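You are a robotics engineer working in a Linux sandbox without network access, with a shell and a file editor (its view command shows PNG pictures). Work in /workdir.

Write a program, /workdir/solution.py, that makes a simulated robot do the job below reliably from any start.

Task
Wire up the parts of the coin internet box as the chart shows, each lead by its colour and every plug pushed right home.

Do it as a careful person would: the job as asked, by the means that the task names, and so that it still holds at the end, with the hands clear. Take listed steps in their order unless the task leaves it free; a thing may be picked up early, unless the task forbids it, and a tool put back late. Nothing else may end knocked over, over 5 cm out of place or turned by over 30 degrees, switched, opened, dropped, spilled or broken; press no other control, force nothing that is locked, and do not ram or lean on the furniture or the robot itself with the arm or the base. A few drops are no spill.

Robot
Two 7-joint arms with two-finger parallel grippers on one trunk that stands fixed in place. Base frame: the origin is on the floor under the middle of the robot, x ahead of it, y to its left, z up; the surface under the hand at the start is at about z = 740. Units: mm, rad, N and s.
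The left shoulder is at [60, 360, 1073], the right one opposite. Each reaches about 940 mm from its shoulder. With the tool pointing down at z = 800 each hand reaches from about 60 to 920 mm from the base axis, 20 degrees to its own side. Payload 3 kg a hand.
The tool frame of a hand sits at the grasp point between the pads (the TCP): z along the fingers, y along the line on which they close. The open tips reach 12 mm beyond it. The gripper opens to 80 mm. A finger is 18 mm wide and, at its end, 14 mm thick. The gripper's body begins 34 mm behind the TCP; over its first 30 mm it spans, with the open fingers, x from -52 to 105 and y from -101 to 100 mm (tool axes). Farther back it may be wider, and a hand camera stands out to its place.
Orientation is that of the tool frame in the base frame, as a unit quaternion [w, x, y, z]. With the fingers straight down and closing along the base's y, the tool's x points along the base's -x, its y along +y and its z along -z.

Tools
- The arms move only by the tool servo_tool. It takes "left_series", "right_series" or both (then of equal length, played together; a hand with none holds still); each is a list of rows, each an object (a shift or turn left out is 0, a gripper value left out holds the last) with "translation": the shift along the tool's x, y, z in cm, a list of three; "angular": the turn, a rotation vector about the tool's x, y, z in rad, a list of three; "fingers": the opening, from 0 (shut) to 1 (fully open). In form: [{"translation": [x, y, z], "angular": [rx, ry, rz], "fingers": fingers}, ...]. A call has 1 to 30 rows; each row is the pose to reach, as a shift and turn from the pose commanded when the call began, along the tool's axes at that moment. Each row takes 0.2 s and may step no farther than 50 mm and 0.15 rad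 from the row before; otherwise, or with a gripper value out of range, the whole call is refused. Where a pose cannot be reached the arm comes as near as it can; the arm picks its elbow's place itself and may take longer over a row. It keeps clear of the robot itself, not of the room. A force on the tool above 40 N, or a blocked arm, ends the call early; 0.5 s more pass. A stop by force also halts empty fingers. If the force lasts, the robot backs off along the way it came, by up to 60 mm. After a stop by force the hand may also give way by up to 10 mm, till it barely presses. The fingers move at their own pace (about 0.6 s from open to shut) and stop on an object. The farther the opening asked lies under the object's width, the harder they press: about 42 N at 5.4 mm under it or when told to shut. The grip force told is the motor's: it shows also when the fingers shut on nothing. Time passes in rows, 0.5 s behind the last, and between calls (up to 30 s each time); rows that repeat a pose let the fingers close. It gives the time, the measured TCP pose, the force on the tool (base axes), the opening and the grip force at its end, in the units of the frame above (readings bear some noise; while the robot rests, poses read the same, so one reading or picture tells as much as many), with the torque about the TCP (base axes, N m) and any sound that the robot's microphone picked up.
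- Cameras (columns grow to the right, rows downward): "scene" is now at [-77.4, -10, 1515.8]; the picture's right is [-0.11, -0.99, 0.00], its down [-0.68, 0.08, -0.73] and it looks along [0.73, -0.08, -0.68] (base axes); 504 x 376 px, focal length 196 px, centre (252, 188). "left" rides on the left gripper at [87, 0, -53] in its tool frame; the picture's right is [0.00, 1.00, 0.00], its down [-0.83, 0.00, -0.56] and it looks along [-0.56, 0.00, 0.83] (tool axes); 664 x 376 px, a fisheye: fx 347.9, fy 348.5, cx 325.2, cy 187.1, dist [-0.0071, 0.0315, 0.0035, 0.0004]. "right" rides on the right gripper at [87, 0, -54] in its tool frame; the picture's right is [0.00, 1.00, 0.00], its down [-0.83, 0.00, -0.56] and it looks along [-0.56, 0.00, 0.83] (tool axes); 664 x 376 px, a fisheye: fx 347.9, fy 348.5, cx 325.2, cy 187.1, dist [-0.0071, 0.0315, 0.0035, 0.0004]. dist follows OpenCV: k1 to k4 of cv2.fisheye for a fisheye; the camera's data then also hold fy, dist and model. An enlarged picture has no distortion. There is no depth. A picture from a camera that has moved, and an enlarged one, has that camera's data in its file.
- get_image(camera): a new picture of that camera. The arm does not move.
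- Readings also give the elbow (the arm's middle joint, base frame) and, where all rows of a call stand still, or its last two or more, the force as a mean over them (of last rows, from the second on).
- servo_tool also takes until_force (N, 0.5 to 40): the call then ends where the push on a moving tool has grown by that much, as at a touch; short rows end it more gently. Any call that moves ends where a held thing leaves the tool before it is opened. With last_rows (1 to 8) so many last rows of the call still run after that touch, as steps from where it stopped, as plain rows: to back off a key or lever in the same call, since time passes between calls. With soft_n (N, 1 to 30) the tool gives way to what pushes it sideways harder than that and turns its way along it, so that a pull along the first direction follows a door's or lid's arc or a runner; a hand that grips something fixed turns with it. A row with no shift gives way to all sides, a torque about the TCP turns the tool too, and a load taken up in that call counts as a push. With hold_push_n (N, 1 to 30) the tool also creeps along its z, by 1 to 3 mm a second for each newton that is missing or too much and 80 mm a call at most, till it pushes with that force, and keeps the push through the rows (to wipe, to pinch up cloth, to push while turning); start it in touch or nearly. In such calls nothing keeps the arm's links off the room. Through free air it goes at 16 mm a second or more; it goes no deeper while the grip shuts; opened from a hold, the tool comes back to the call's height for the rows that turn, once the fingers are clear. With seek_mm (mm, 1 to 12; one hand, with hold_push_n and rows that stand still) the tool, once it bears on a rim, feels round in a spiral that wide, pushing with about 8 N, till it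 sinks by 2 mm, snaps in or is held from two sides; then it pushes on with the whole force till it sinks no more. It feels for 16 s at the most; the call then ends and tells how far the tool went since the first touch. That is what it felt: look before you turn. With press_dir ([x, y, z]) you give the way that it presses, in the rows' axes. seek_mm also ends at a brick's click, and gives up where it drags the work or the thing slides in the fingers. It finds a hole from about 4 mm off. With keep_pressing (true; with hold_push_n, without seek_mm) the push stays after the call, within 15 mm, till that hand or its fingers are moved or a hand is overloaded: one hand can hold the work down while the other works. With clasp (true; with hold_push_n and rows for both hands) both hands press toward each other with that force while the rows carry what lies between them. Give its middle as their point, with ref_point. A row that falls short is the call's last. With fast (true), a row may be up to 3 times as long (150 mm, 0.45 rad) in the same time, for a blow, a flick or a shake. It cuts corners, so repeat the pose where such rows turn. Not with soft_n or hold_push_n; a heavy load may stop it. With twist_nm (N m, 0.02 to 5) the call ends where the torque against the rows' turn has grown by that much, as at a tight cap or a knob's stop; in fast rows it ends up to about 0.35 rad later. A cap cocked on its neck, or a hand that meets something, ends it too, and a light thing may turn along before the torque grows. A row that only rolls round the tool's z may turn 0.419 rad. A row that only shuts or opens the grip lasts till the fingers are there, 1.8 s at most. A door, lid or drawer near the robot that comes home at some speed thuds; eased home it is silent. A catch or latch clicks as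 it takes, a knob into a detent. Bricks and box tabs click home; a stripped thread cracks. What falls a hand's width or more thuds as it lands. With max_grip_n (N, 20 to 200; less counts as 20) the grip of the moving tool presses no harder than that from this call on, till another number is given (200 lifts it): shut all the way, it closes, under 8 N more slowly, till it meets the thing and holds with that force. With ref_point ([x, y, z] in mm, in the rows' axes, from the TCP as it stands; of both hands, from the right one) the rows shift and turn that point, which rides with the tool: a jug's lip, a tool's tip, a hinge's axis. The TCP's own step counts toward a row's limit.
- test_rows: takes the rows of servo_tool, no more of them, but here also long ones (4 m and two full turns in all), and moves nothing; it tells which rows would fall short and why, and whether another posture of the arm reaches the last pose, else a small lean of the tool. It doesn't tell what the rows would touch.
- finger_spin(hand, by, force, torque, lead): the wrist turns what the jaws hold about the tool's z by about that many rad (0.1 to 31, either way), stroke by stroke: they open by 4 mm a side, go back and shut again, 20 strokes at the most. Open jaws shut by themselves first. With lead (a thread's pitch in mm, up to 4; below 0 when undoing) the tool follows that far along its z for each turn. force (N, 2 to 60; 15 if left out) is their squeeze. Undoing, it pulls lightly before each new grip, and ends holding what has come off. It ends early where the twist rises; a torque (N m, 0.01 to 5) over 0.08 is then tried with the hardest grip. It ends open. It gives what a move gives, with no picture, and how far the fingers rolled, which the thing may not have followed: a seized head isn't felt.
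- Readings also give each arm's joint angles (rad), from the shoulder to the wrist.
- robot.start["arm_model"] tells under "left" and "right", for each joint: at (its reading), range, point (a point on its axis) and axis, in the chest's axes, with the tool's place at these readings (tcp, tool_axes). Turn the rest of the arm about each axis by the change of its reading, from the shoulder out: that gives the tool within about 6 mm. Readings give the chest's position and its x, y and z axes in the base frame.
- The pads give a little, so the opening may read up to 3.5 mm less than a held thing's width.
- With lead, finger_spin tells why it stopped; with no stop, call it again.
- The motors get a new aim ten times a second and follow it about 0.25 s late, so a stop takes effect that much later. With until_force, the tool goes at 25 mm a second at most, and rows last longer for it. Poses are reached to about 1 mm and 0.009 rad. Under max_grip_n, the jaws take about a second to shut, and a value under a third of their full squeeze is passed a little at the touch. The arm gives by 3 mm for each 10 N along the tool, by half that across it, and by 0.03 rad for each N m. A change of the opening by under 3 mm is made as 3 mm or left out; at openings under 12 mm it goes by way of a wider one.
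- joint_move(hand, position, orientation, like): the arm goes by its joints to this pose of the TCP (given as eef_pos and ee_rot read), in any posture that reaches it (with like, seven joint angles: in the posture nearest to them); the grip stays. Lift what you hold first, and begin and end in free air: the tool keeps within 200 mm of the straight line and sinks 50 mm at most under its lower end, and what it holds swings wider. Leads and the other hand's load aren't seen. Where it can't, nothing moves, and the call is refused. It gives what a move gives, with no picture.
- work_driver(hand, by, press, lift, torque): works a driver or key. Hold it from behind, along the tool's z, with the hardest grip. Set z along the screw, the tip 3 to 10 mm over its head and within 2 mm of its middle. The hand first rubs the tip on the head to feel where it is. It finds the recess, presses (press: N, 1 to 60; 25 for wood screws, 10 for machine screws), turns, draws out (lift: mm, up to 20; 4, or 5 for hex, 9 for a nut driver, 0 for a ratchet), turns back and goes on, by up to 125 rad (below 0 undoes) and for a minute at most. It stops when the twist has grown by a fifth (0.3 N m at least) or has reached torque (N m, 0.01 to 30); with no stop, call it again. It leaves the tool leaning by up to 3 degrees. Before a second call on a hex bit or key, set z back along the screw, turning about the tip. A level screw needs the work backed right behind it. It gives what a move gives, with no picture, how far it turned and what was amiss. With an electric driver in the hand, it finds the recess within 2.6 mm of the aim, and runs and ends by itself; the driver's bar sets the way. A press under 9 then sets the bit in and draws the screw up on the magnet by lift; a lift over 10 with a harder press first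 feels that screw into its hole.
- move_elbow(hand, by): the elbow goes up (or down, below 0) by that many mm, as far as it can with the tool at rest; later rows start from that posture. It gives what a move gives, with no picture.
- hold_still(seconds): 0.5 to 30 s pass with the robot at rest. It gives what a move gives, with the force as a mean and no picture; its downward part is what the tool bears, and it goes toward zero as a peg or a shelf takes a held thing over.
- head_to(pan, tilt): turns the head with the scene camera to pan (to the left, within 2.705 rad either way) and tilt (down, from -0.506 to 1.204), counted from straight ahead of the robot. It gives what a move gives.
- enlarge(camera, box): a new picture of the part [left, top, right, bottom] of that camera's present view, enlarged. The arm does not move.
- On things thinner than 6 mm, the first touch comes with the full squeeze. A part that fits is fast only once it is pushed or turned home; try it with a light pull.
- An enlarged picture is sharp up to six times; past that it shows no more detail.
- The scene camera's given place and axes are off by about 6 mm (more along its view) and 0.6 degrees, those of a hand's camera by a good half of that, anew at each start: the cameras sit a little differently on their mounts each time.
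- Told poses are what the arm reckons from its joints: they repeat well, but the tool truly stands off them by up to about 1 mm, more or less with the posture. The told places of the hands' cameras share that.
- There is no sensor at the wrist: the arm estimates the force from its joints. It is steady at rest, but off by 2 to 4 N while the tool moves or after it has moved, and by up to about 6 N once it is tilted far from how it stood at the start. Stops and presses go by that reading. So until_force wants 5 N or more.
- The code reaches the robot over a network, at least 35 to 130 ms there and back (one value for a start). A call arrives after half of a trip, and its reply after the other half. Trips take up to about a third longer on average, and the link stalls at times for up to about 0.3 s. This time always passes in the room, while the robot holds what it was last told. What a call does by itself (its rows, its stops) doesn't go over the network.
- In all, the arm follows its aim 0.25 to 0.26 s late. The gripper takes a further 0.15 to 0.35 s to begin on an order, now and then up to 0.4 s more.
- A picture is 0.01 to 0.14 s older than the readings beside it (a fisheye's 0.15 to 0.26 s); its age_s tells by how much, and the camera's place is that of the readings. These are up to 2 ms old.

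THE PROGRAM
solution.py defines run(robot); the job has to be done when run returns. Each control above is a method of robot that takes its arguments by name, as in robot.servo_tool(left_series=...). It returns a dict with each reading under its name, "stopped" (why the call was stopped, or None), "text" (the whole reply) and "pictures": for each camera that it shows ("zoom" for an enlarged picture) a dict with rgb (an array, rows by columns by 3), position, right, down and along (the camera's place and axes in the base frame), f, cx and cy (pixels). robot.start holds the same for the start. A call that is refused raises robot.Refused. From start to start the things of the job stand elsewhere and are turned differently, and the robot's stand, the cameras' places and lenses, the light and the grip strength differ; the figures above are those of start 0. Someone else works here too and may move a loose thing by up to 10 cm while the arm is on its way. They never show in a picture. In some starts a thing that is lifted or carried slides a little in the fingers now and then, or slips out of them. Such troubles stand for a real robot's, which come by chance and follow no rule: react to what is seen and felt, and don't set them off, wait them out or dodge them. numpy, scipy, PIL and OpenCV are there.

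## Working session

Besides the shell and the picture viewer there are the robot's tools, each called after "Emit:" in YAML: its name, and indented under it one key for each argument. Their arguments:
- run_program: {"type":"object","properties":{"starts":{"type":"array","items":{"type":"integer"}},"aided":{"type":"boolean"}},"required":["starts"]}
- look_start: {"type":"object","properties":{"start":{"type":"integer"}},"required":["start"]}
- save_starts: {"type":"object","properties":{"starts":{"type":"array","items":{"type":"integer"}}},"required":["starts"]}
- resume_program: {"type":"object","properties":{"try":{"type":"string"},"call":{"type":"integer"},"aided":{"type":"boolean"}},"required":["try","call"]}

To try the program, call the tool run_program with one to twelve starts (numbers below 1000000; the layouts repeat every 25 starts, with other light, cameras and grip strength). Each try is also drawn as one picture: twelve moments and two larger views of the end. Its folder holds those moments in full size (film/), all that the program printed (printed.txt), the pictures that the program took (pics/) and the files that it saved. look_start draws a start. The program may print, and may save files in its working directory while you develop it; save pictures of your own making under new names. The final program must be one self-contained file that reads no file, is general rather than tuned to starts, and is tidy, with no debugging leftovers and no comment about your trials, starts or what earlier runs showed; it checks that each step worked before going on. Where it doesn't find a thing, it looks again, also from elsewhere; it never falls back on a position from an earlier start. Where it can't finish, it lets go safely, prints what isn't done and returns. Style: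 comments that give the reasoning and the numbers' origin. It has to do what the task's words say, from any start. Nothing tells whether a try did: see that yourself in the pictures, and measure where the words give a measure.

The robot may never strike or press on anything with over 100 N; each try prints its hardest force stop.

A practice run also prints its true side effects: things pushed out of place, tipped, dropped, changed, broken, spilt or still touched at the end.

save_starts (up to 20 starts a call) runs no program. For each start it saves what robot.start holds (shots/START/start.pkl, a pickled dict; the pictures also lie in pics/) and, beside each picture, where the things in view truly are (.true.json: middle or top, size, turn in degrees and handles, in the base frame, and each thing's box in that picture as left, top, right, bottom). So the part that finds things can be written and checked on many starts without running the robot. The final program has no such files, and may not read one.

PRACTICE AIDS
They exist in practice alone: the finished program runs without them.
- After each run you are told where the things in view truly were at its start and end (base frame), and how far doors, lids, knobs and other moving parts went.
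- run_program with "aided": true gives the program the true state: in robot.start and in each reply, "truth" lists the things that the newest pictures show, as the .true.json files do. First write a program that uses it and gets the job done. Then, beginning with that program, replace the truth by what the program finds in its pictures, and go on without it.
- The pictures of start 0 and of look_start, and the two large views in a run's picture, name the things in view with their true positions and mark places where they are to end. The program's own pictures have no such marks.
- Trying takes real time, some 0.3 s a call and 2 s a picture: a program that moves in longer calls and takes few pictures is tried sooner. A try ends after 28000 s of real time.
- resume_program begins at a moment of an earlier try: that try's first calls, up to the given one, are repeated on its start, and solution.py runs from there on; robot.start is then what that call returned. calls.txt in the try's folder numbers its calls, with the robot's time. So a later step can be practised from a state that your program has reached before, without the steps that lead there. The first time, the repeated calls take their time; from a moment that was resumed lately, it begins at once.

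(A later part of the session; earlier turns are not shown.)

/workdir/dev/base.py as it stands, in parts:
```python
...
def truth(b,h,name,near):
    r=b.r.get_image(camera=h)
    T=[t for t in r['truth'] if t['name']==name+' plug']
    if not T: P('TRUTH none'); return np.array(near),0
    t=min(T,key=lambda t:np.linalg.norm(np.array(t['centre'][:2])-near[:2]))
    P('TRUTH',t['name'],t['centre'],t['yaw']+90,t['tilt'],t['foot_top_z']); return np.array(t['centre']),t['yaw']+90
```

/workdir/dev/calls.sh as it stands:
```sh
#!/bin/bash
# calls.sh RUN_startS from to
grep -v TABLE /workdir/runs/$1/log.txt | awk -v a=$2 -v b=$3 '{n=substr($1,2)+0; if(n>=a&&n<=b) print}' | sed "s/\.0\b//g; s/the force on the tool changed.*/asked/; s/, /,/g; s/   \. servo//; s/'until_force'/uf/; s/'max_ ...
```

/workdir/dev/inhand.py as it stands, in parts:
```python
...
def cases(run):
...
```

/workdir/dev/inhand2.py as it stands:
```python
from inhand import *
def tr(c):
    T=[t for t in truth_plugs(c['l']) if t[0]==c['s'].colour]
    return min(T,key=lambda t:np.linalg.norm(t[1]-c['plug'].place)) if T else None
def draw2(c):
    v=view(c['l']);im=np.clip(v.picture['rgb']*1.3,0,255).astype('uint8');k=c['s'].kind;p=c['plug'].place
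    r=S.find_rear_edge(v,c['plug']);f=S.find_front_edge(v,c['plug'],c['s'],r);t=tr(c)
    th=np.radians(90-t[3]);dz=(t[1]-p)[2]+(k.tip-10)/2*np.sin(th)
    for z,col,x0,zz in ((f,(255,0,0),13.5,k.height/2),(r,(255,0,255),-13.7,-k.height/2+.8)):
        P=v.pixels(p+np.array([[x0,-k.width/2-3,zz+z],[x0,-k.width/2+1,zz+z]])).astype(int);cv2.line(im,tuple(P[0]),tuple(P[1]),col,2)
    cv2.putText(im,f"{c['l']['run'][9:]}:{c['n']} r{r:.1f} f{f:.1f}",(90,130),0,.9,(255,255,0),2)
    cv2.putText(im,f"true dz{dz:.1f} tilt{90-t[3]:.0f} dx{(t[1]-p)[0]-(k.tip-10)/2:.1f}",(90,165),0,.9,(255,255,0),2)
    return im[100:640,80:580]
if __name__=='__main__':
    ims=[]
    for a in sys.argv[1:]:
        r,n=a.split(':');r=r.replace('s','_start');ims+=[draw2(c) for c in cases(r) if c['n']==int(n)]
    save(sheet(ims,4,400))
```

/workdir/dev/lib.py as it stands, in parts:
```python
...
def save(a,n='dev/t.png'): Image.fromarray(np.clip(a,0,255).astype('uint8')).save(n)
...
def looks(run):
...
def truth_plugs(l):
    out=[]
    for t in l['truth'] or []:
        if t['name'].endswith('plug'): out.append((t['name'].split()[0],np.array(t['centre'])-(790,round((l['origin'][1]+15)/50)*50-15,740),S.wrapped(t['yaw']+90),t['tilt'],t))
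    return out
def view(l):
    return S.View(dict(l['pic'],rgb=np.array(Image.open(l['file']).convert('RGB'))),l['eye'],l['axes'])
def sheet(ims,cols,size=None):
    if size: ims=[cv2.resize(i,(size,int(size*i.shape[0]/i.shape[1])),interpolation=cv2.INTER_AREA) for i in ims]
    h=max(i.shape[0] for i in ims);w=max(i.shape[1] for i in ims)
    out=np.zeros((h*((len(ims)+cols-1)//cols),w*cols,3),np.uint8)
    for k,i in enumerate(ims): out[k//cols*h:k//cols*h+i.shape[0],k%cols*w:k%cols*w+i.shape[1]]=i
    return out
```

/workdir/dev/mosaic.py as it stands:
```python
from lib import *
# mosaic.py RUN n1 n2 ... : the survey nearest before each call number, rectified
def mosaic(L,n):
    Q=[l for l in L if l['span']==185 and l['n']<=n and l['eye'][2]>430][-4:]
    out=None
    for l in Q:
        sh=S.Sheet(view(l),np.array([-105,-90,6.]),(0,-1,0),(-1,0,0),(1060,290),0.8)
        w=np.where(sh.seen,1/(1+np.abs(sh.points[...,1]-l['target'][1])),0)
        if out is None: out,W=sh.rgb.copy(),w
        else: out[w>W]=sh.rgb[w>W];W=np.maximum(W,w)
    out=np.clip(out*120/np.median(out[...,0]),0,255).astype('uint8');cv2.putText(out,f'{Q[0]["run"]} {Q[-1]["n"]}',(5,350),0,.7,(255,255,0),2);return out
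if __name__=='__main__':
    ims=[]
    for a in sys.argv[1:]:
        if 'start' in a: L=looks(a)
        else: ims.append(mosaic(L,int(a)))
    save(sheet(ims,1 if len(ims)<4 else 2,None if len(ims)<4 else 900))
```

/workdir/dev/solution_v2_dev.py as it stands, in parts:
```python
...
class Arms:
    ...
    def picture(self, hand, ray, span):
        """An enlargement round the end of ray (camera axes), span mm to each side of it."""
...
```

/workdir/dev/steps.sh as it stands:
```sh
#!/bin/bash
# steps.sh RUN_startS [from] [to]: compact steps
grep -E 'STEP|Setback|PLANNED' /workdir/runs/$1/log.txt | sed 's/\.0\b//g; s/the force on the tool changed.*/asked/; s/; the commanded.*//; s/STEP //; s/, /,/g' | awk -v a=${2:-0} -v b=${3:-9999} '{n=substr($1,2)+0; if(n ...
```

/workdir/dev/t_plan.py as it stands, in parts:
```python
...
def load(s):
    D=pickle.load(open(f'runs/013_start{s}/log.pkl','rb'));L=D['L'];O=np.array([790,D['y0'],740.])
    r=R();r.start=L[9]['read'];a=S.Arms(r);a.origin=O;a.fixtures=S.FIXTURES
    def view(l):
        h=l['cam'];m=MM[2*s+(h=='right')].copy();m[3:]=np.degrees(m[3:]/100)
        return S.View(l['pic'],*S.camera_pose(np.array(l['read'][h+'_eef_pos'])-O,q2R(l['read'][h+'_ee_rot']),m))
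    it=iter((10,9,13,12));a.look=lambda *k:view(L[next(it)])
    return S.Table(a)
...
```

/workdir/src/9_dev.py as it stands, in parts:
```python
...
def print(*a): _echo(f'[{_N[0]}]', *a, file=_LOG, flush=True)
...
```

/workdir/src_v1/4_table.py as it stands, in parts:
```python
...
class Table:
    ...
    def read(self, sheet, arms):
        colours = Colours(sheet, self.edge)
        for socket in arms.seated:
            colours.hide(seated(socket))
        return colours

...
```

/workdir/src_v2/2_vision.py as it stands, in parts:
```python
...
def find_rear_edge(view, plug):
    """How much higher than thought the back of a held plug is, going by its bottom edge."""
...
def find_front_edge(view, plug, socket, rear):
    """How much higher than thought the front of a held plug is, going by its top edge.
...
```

View /workdir/dev/t.png

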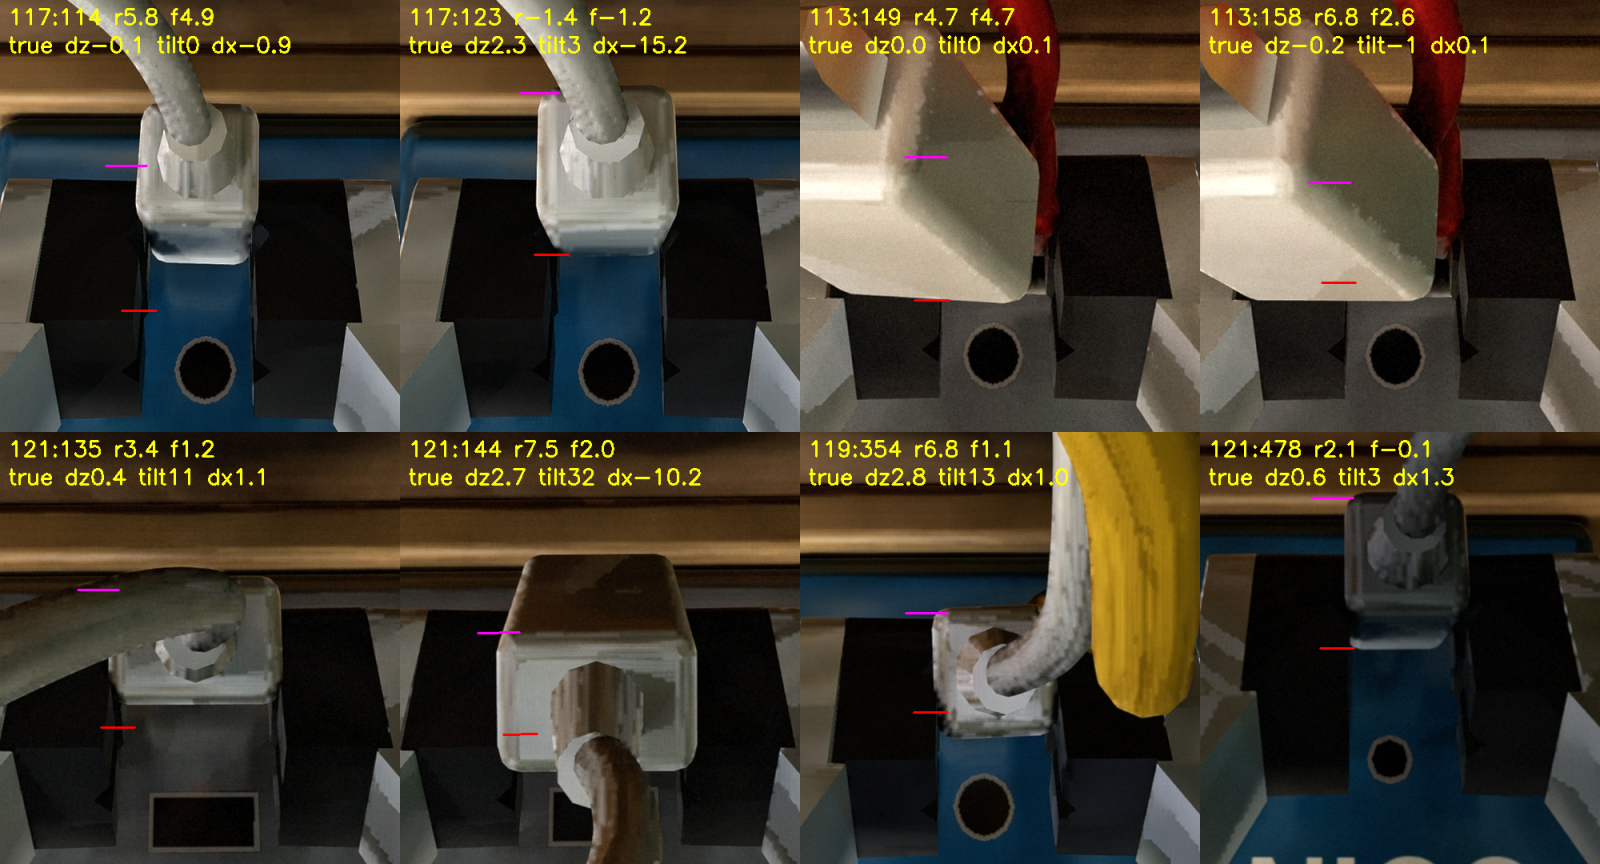

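```bash
cd /workdir; cat > dev/t_stats.py <<'EOF'
from inhand2 import *
R=[]
for d in sorted(glob.glob('runs/01[5-9]_start*')+glob.glob('runs/02*_start*')):
    run=d[5:];txt=open(d+'/log.txt').read().split('\n')
    for c in cases(run):
        t=tr(c)
        if t is None: continue
        v=view(c['l']);p=c['plug'].place;k=c['s'].kind
        r=S.find_rear_edge(v,c['plug']);f=S.find_front_edge(v,c['plug'],c['s'],r)
        th=np.radians(90-t[3]);dz=(t[1]-p)[2]+(k.tip-10)/2*np.sin(th);dx=(t[1]-p)[0]-(k.tip-10)/2
        i=[j for j,x in enumerate(txt) if x.startswith(f"[{c['n']}] hole")][0];home=float(re.search(r'home (\S+)',txt[i])[1]);P=[]
        for x in txt[i+2:i+8]:
            m=re.search(r"'until_force': (\S+)\} \[(\S+),",x)
            if not m or float(m[1])==35: break
            P.append((float(m[1]),round(home-float(m[2]),1),'snap' in x))
        first=not any('hole' in x for x in txt[i-12:i])
        R.append(dict(run=run,n=c['n'],s=c['s'].name,tip=k.tip,col=c['s'].colour,r=r,f=f,dz=dz,dx=dx,tilt=np.degrees(th),P=P,first=first,z=c['z']))
pickle.dump(R,open('/tmp/stats.pkl','wb'))
EOF
python3 dev/t_stats.py; python3 - <<'EOF'
import pickle,numpy as np
R=[r for r in pickle.load(open('/tmp/stats.pkl','rb')) if r['first']];print(len(R))
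A=lambda k:np.array([r[k] for r in R]);pc=lambda a:np.percentile(a,[0,1,5,25,50,75,95,99,100]).round(1)
th=np.radians(A('tilt'));ft=A('dz')-14*np.sin(th);rt=A('dz')+14*np.sin(th);tip=A('dz')-(14+A('tip'))*np.sin(th)
for n,a in (('dx',A('dx')),('dz',A('dz')),('tilt',A('tilt')),('front true',ft),('tip true',tip),('f err',A('f')-ft),('r err',A('r')-rt)): print(n,pc(a))
print('odd:')
for r,a,b,c in zip(R,ft,rt,tip):
    if abs(r['f']-a)>1.3 or abs(r['r']-b)>2 or abs(c)>1.6 or r['tilt']>4: print(r['run'][1:3],r['run'][9:],r['n'],r['col'],r['tip'],'r %.1f/%.1f f %.1f/%.1f tip %.1f tilt %.0f dx %.1f z %.1f'%(r['r'],b,r['f'],a,c,r['tilt'],r['dx'],r['z']),' '.join(f"{p[1]}{'*'*p[2]}" for p in r['P']))
ok=[r for r in R if any(p[2] for p in r['P'])]
for tip in (9,10,13,14): print(tip,'short at 9N',pc([r['P'][0][1] for r in ok if r['tip']==tip]))
print('first attempt failed:',[(r['run'][1:3],r['run'][9:],r['n'],r['tip'],r['P'][:2]) for r in R if r not in ok])
EOF
```

```text
291
dx [-1.254e+02 -5.300e+00 -2.100e+00 -7.000e-01 -1.000e-01  8.000e-01
  2.100e+00  4.500e+00  7.300e+00]
dz [-19.2  -1.4  -0.8  -0.2   0.1   0.6   1.7   4.6   5.7]
tilt [-6.  -4.  -2.   0.   0.   0.   3.  10.1 17. ]
front true [-20.   -2.3  -0.8  -0.2   0.1   0.6   1.4   3.2   5.4]
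tip true [-20.7  -3.2  -0.9  -0.3   0.1   0.6   1.7   3.2   5.9]
f err [-5.1 -2.6 -0.9 -0.4 -0.   0.3  0.9  5.  21.6]
r err [-8.  -3.5 -0.8 -0.   0.4  0.8  1.4  6.  18.9]
odd:
15 0 108 red 10 r 4.2/3.9 f 5.1/5.4 tip 5.9 tilt -3 dx 0.4 z -5.1 5.7 0.6* 0.5
15 0 203 blue 13 r -0.1/-0.5 f 0.6/1.0 tip 1.7 tilt -3 dx 2.0 z 2.8 6.9 1.3* 1.4
15 11 270 blue 13 r -3.1/-0.7 f -2.0/-0.7 tip -0.7 tilt 0 dx -1.1 z 2.4 3.7 2.1 -1.4* -1.4
15 2 322 yellow 13 r 1.2/1.7 f 1.0/1.7 tip 1.7 tilt 0 dx -0.5 z -1.0 9.8 -0.8* -0.8
15 23 122 white 9 r 3.8/2.6 f 0.9/0.2 tip -0.6 tilt 5 dx 2.6 z -0.7 6.4 2.5* 2.4
15 23 145 white 10 r 1.5/0.3 f 2.2/1.7 tip 2.3 tilt -3 dx -0.6 z -1.7 3.4 -0.2* -0.2
15 23 173 white 10 r 7.5/-5.6 f 7.3/-4.6 tip -4.3 tilt -2 dx 3.9 z -3.4 13.9 13.8
15 23 328 white 10 r 1.5/-1.3 f 1.2/0.1 tip 0.7 tilt -3 dx 7.3 z -0.9 13.8 12.3
15 3 154 blue 13 r 0.1/-0.5 f 0.6/1.0 tip 1.7 tilt -3 dx 1.4 z 1.8 4.0 1.5* 1.4
15 3 227 yellow 13 r 2.2/1.3 f 1.9/1.8 tip 2.0 tilt -1 dx 0.3 z -1.6 5.8 0.2* 0.2
15 3 250 red 10 r 7.2/0.8 f 3.1/0.8 tip 0.8 tilt 0 dx 6.4 z -1.1 10.0 6.1* 6.3
16 101 181 red 10 r -0.4/3.2 f -1.0/0.3 tip -0.8 tilt 6 dx 0.5 z 0.4 5.6 4.9 0.9* 0.7
16 108 173 red 10 r 0.0/1.2 f 1.1/1.7 tip 1.9 tilt -1 dx -5.3 z -1.1 0.8 -0.9 -5.0* -4.9
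16 110 358 blue 13 r 5.3/5.1 f 2.0/0.2 tip -2.1 tilt 10 dx -1.2 z -3.4 11.9 12.0 11.9 11.4
16 110 422 blue 13 r 3.6/3.3 f 0.0/0.9 tip -0.2 tilt 5 dx -0.6 z -0.3 5.8 4.8 -0.1* -0.3
16 113 228 blue 13 r -1.3/-1.5 f -2.1/-2.4 tip -2.9 tilt 2 dx 0.3 z 3.3 6.3 -0.3* -0.3
16 113 321 grey 14 r 4.7/9.2 f 6.1/1.0 tip -3.1 tilt 17 dx 1.1 z -1.6 13.6 13.6 13.4 -7.6
16 113 392 grey 14 r 3.3/4.0 f 0.6/1.0 tip -0.4 tilt 6 dx 0.7 z -1.9 13.1 13.2 -0.1* -0.2
16 113 418 blue 13 r 6.2/6.5 f 2.8/2.6 tip 0.8 tilt 8 dx -0.0 z -4.1 11.3 10.4 -1.1* -1.1
16 116 286 white 9 r 6.0/6.9 f 4.1/4.4 tip 3.7 tilt 5 dx -1.8 z -4.3 4.0 -2.2* -2.3
16 117 218 red 10 r 1.4/3.2 f -0.5/3.2 tip 3.2 tilt 0 dx -0.9 z -2.8 3.2 -1.2* -1.2
17 105 233 white 10 r 6.2/2.7 f 5.1/2.7 tip 2.7 tilt 0 dx 1.8 z -5.0 10.9 11.0 10.1 1.5* 1.6
17 108 142 blue 13 r -0.1/0.6 f -0.7/0.6 tip 0.6 tilt 0 dx -1.2 z 0.4 4.0 -1.4* -1.4
17 108 193 white 10 r -4.6/-1.4 f -2.5/-1.4 tip -1.4 tilt 0 dx -2.1 z 2.2 2.4 -1.5* -1.6
17 110 297 white 10 r 1.1/0.8 f 1.0/1.7 tip 2.1 tilt -2 dx -0.6 z -1.3 5.5 2.5 -0.2* -0.1
17 113 149 red 10 r 4.7/0.0 f 4.7/0.0 tip 0.0 tilt 0 dx 0.1 z -4.6 9.8 9.7 9.5 9.5
17 113 223 grey 14 r 0.9/1.7 f 0.0/1.7 tip 1.7 tilt 0 dx 0.9 z -1.2 5.9 0.5* 0.6
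17 113 248 blue 13 r 0.2/1.0 f -1.5/1.0 tip 1.0 tilt 0 dx -0.4 z 0.7 4.6 -0.5* -0.4
17 117 114 white 10 r 5.8/-0.1 f 4.9/-0.1 tip -0.1 tilt 0 dx -0.9 z -4.7 9.0 8.9 8.5 -5.3
17 117 346 white 10 r 2.0/2.6 f 2.4/2.1 tip 1.9 tilt 1 dx 0.8 z -2.4 6.7 4.6 0.6* 0.6
17 118 214 blue 13 r -0.2/-1.0 f 0.8/1.0 tip 1.9 tilt -4 dx 1.0 z -0.7 6.4 5.7 0.6* 0.7
17 118 238 grey 14 r -5.7/2.3 f -4.3/0.8 tip 0.1 tilt 3 dx 1.9 z 4.3 15.1 15.0 15.0 14.8
17 119 354 white 10 r 6.8/5.9 f 1.1/-0.4 tip -2.6 tilt 13 dx 1.0 z -4.3 4.3 1.8* 1.7
17 121 135 white 9 r 3.4/3.0 f 1.2/-2.3 tip -4.0 tilt 11 dx 1.1 z -2.4 9.7 9.5 9.3 -4.2
17 121 262 grey 14 r 0.4/-18.5 f 1.6/-20.0 tip -20.7 tilt 3 dx -125.4 z -1.6 7.4 7.4 7.4 -4.4
17 122 126 white 10 r 3.6/3.4 f 3.5/3.9 tip 4.0 tilt -1 dx -0.7 z -3.4 3.4 -0.7* -0.6
17 123 276 yellow 13 r 0.6/-1.2 f 1.4/0.8 tip 1.7 tilt -4 dx 0.3 z -0.9 6.8 5.8 0.1* 0.1
17 124 152 white 9 r -1.3/-2.0 f 0.5/1.0 tip 1.9 tilt -6 dx 0.1 z -0.5 6.1 -0.2* 0.0
17 124 260 yellow 13 r -3.9/-0.4 f -4.6/-0.4 tip -0.4 tilt 0 dx -0.8 z 4.9 11.8 11.7 11.7 11.7
9 short at 9N [0.7 1.2 3.1 4.4 5.  6.  7.3 8.1 8.4]
10 short at 9N [-1.4  0.8  2.8  4.4  5.2  6.1  9.4 10.9 11.3]
13 short at 9N [ 2.6  2.7  3.4  4.5  5.5  6.6 12.4 13.  13.7]
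14 short at 9N [ 2.6  2.8  3.4  5.1  5.8  6.7  8.  11.8 13.1]
first attempt failed: [('15', '23', 173, 10, [(9.0, 13.9, False), (18.0, 13.8, False)]), ('15', '23', 328, 10, [(9.0, 13.8, False), (18.0, 12.3, False)]), ('16', '110', 358, 13, [(9.0, 11.9, False), (18.0, 12.0, False)]), ('16', '113', 321, 14, [(9.0, 13.6, False), (18.0, 13.6, False)]), ('17', '113', 149, 10, [(9.0, 9.8, False), (18.0, 9.7, False)]), ('17', '117', 114, 10, [(9.0, 9.0, False), (18.0, 8.9, False)]), ('17', '118', 238, 14, [(9.0, 15.1, False), (18.0, 15.0, False)]), ('17', '121', 135, 9, [(9.0, 9.7, False), (18.0, 9.5, False)]), ('17', '121', 262, 14, [(9.0, 7.4, False), (18.0, 7.4, False)]), ('17', '122', 320, 13, [(9.0, 12.4, False), (18.0, 10.0, False)]), ('17', '124', 260, 13, [(9.0, 11.8, False), (18.0, 11.7, False)])]
```

```bash
cd /workdir; python3 dev/mosaic.py 017_start121 24 44 128 165 182 221 255 292 316 360; dev/calls.sh 017_start121 165 173; dev/calls.sh 017_start121 243 245;  dev/calls.sh 017_start121 296 308; dev/calls.sh 017_start119 105 107; dev/calls.sh 017_start122 301 303; dev/calls.sh 017_start113 293 295; dev/steps.sh 015_start24 0 60
```

```text
[165] STEP plug in yellow right [-161,183] 88 pose [-161,179,17,88,25] o 31 c 0 TIMER NET
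[167] r 15 [-195.5,178.9,214] F [0.1,2.7,-0.9] o 31.2 
[168] r 6 [-160.1,179,32.1] F [-0.4,2.2,1.5] o 31.2 
[169] r 8 {uf: 7} [-160.8,178.4,16.1] F [-0.2,3.8,-2.5] o 31.2 
[170] r 1 {mg: 200} [-160.8,178.4,16.2] F [-0.1,3.7,-2.4] o 14.4 
[171] r 22 {uf: 12} [-167.1,178.3,68.2] F [0.3,1.7,-2.7] o 0 row 5 : the held thing left the tool
[171] Setback: stopped in row 5 : the held thing left the tool; the commanded pose is now the measured one
[172] r 1 {mg: 200} [-167.2,178.2,67.8] F [0.1,1.3,-3.1] o 31.2 
[173] r 2 {uf: 12} [-176.7,178.1,80.1] F [0.9,1.6,-3.1] o 31.2 
[243] l 8 {uf: 7} [-153.3,191.1,23.8] F [-1.7,1.2,-0.4] o 63.8 
[244] l 1 {mg: 20} [-153.2,190.1,25.5] F [-1,1.2,2.4] o 27 
[245] l 10 {uf: 12} [-162.6,209.7,49.1] F [-2.4,1.7,-1.1] o 14.1 row 4 : the held thing left the tool
[245] Setback: stopped in row 4 : the held thing left the tool; the commanded pose is now the measured one
[296] r 8 {uf: 7} [-101.1,-325.8,13.1] F [1.7,0.1,-1.6] o 13.7 
[297] r 1 {mg: 20} [-101.2,-326,13.1] F [1.6,-0.1,-1.4] o 3 
[298] r 12 {uf: 12} [-135.8,-286.7,41.9] F [8,-0.9,1.1] o 3 row 8 : F asked
[298] Setback: stopped in row 8 : asked
[299] r 6 {uf: 18} [-103.8,-326,26.4] F [1.8,1.5,0.2] o 3 
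[300] r 8 {uf: 7} [-103.5,-325.5,12.8] F [0.8,2.5,1] o 3 
[301] r 1 {mg: 200} [-103.5,-325.4,12.5] F [1.6,2,-0.1] o 14.1 
[302] r 1 {mg: 200} [-103.5,-325.5,12.4] F [1.6,1.9,-0.1] o 14.1 
[303] r 7 {uf: 12} [-113,-325.7,77.7] F [2.8,1.1,-2.1] o 13.7 
[304] r 5 {uf: 12} [-99.6,-319.3,78.9] F [32.6,7.1,-11.4] o 75.2 row 1 : F asked
[304] Setback: stopped in row 1 : asked
[305] r 2 {uf: 12} [-112.8,-321.5,85.3] F [11.4,2,-5] o 28.9 
[306] r 4 {uf: 12} [-103.2,-313.9,88.1] F [9.8,2.2,-5.5] o 57 row 1 : F passed its limit at 48 N (the readings are from
[306] Setback: stopped in row 1 : the force on the tool passed its limit at 48 N (the readings are from after the stop); the comma
[307] r 3 {uf: 12} [-177.8,-313.5,88.2] F [1.9,2,-1.2] o 30.4 
[308] r 4 {uf: 12} [-196.3,-312.1,218] F [0.5,1,-1.2] o 80.2 
[105] l 8 {uf: 7} [-45.7,123.9,23.9] F [1.1,1.1,1.7] o 63.6 
[106] l 1 {mg: 20} [-45.7,124,23.8] F [0.9,0.5,1.1] o 27.1 
[107] l 11 {uf: 12} [-66.5,124.6,49] F [1.4,-0.3,-0.5] o 11.2 row 6 : the held thing left the tool
[107] Setback: stopped in row 6 : the held thing left the tool; the commanded pose is now the measured one
[301] l 8 {uf: 7} [-158.7,35.2,24.6] F [-0.7,-0.3,4.2] o 63.8 
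[302] l 1 {mg: 20} [-159.2,36.2,24.2] F [-1.4,0.4,1.8] o 50 
[303] l 6 {uf: 12} [-161.6,35.4,35.1] F [-0.8,0.4,0] o 45.6 row 2 : the held thing left the tool
[303] Setback: stopped in row 2 : the held thing left the tool; the commanded pose is now the measured one
[293] r 8 {uf: 7} [-129.5,-172.4,23.1] F [-2.2,-0.2,2.2] o 63.7 
[294] r 1 {mg: 20} [-129.6,-172.2,23.5] F [-2.5,-0.3,2.5] o 46 
[295] r 12 {uf: 12} [-139.8,-172.1,47.2] F [-1.1,0.3,0.1] o 40.5 row 3 : the held thing left the tool
[295] Setback: stopped in row 3 : the held thing left the tool; the commanded pose is now the measured one
[24] fetch white left [-76,-61] 91 pose [-76,-61,23,1,25] o 64 c 0.4 [-120,-58,23,-22,25]
[42] fetch white right [-64,-358] -79 pose [-65,-358,23,11,25] o 64 c 0.5 [-120,-358,23,22,25]
[60] fetch red right [-58,-484] -79 pose [-59,-484,23,11,25] o 64 c 0.7 [-120,-434,23,22,25]
```

View /workdir/dev/t.png

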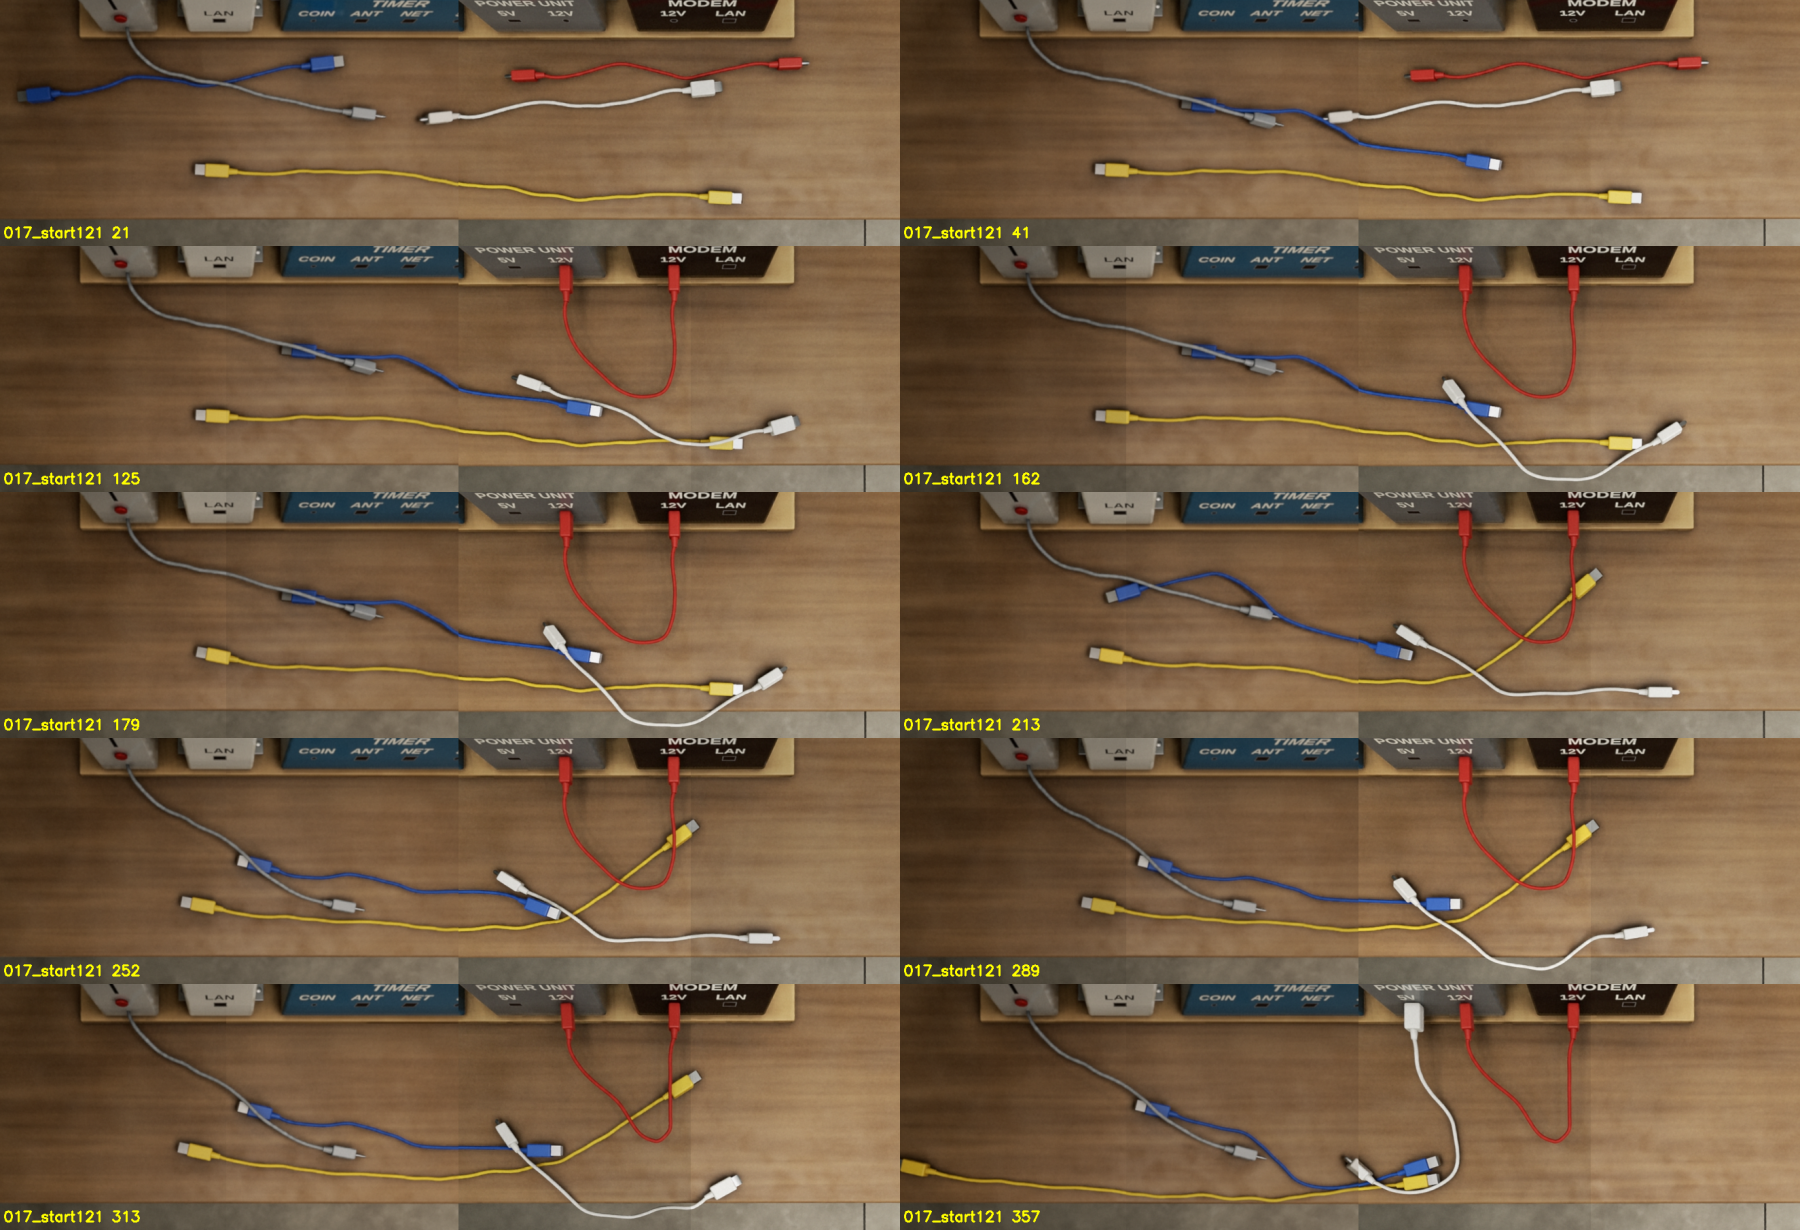

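```bash
cd /workdir; dev/calls.sh 017_start122 400 411; dev/calls.sh 017_start122 434 444; python3 - <<'EOF'
import sys; sys.path.insert(0,'dev')
from lib import *
L=looks('017_start122');ims=[]
for l in L:
    if l['span']==75 and 290<l['n']<530:
        T=[t for t in truth_plugs(l) if t[0]=='blue' and t[1][2]<30]
        if T: t=T[0];print(l['n'],t[1].round(),round(t[2]),t[3],{k:v for k,v in t[4].items() if k in('size','foot_top_z')})
        im=view(l).picture['rgb'].copy();cv2.putText(im,str(l['n']),(10,40),0,1.3,(255,255,0),3);ims.append(im)
save(sheet(ims[:12],4,400))
EOF
```

```text
[400] STEP roll blue left [-123,148] -101 pose [-125,149,25,-11,33] o 64 c 0.7 [-145,54,19,22,-37]
[402] l 9 [-160.2,148.6,215.5] F [-0.6,1,1.1] o 63.8 
[403] l 6 [-125,148.4,40.1] F [-0.4,-0.8,1.5] o 63.8 
[404] l 8 {uf: 7} [-124.7,148.7,25.6] F [-0.7,-1.1,1.2] o 63.8 
[405] l 1 {mg: 20} [-125.1,148.9,25.2] F [-0.5,-0.9,0.3] o 26.8 
[406] l 14 {uf: 12} [-145,53.9,28.2] F [-1.2,1.4,-1.6] o 26.8 
[407] l 5 {uf: 7} [-143.9,54.3,24.9] F [-1.4,1.4,-1.8] o 26.8 row 5 : F asked
[408] l 1 {mg: 200} [-145.1,54.2,25.2] F [-1.2,1.4,-1.6] o 64 
[409] l 6 {uf: 12} [-155.4,53.5,79.9] F [-0.5,1.4,-1.7] o 64 
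[410] l 4 {uf: 12} [-164.3,53.4,215.6] F [-0.4,1.2,-1.2] o 80 
[411] ll 8 [-126.4,173.4,399.7] F [-1.2,1.1,-1.8] o 80 
[434] STEP roll blue left [-170,58] -133 pose [-167,56,25,-43,-37] o 64 c 0.3 [-159,57,20,12,33]
[436] l 10 [-201.8,55.2,214.6] F [-1.5,0.4,-0.9] o 63.8 
[437] l 6 [-167,55.3,40.3] F [-1.1,0.7,-0.8] o 63.8 
[438] l 8 {uf: 7} [-166.9,56.2,25.7] F [-1.9,0.4,-0.7] o 63.8 
[439] l 1 {mg: 20} [-166.9,56.1,25.9] F [-2,0.4,-0.9] o 40.2 
[440] l 15 {uf: 12} [-159.3,57.1,29.7] F [-1.7,0.7,0] o 40.2 
[441] l 5 {uf: 7} [-159.7,56.2,21.1] F [-1.4,-0.2,0.1] o 40.2 
[442] l 1 {mg: 200} [-159.6,56.2,21.1] F [-1.3,0,0] o 64.2 
[443] l 4 {uf: 12} [-169.8,56.8,79.8] F [-1.9,-0.9,0.6] o 64.2 
[444] l 4 {uf: 12} [-179.1,57.5,215.2] F [-1.1,0.6,0.3] o 80 
297 [-156.   36.   11.] -74 83 {'size': [15.0, 13.0, 51.0], 'foot_top_z': [738.0, 764.0]}
313 [-155.   39.   10.] -59 90 {'size': [15.0, 13.0, 51.0], 'foot_top_z': [740.0, 759.0]}
348 [-65. -37.   9.] -119 90 {'size': [15.0, 13.0, 51.0], 'foot_top_z': [740.0, 758.0]}
366 [-217.  160.    9.] -155 90 {'size': [15.0, 13.0, 51.0], 'foot_top_z': [740.0, 757.0]}
384 [-125.  148.    9.] -103 90 {'size': [15.0, 13.0, 51.0], 'foot_top_z': [740.0, 758.0]}
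400 [-124.  147.    9.] -102 90 {'size': [15.0, 13.0, 51.0], 'foot_top_z': [740.0, 758.0]}
418 [-173.   57.    9.] -133 90 {'size': [15.0, 13.0, 51.0], 'foot_top_z': [740.0, 758.0]}
434 [-172.   56.    9.] -133 90 {'size': [15.0, 13.0, 51.0], 'foot_top_z': [740.0, 758.0]}
452 [-145.   68.    9.] -103 90 {'size': [15.0, 13.0, 51.0], 'foot_top_z': [740.0, 757.0]}
468 [-146.   69.    9.] -103 90 {'size': [15.0, 13.0, 51.0], 'foot_top_z': [740.0, 757.0]}
486 [-184.   69.    9.] -132 90 {'size': [15.0, 13.0, 51.0], 'foot_top_z': [740.0, 757.0]}
502 [-184.   69.    9.] -132 90 {'size': [15.0, 13.0, 51.0], 'foot_top_z': [740.0, 757.0]}
521 [-153.   85.    8.] -105 90 {'size': [15.0, 13.0, 51.0], 'foot_top_z': [740.0, 757.0]}
```

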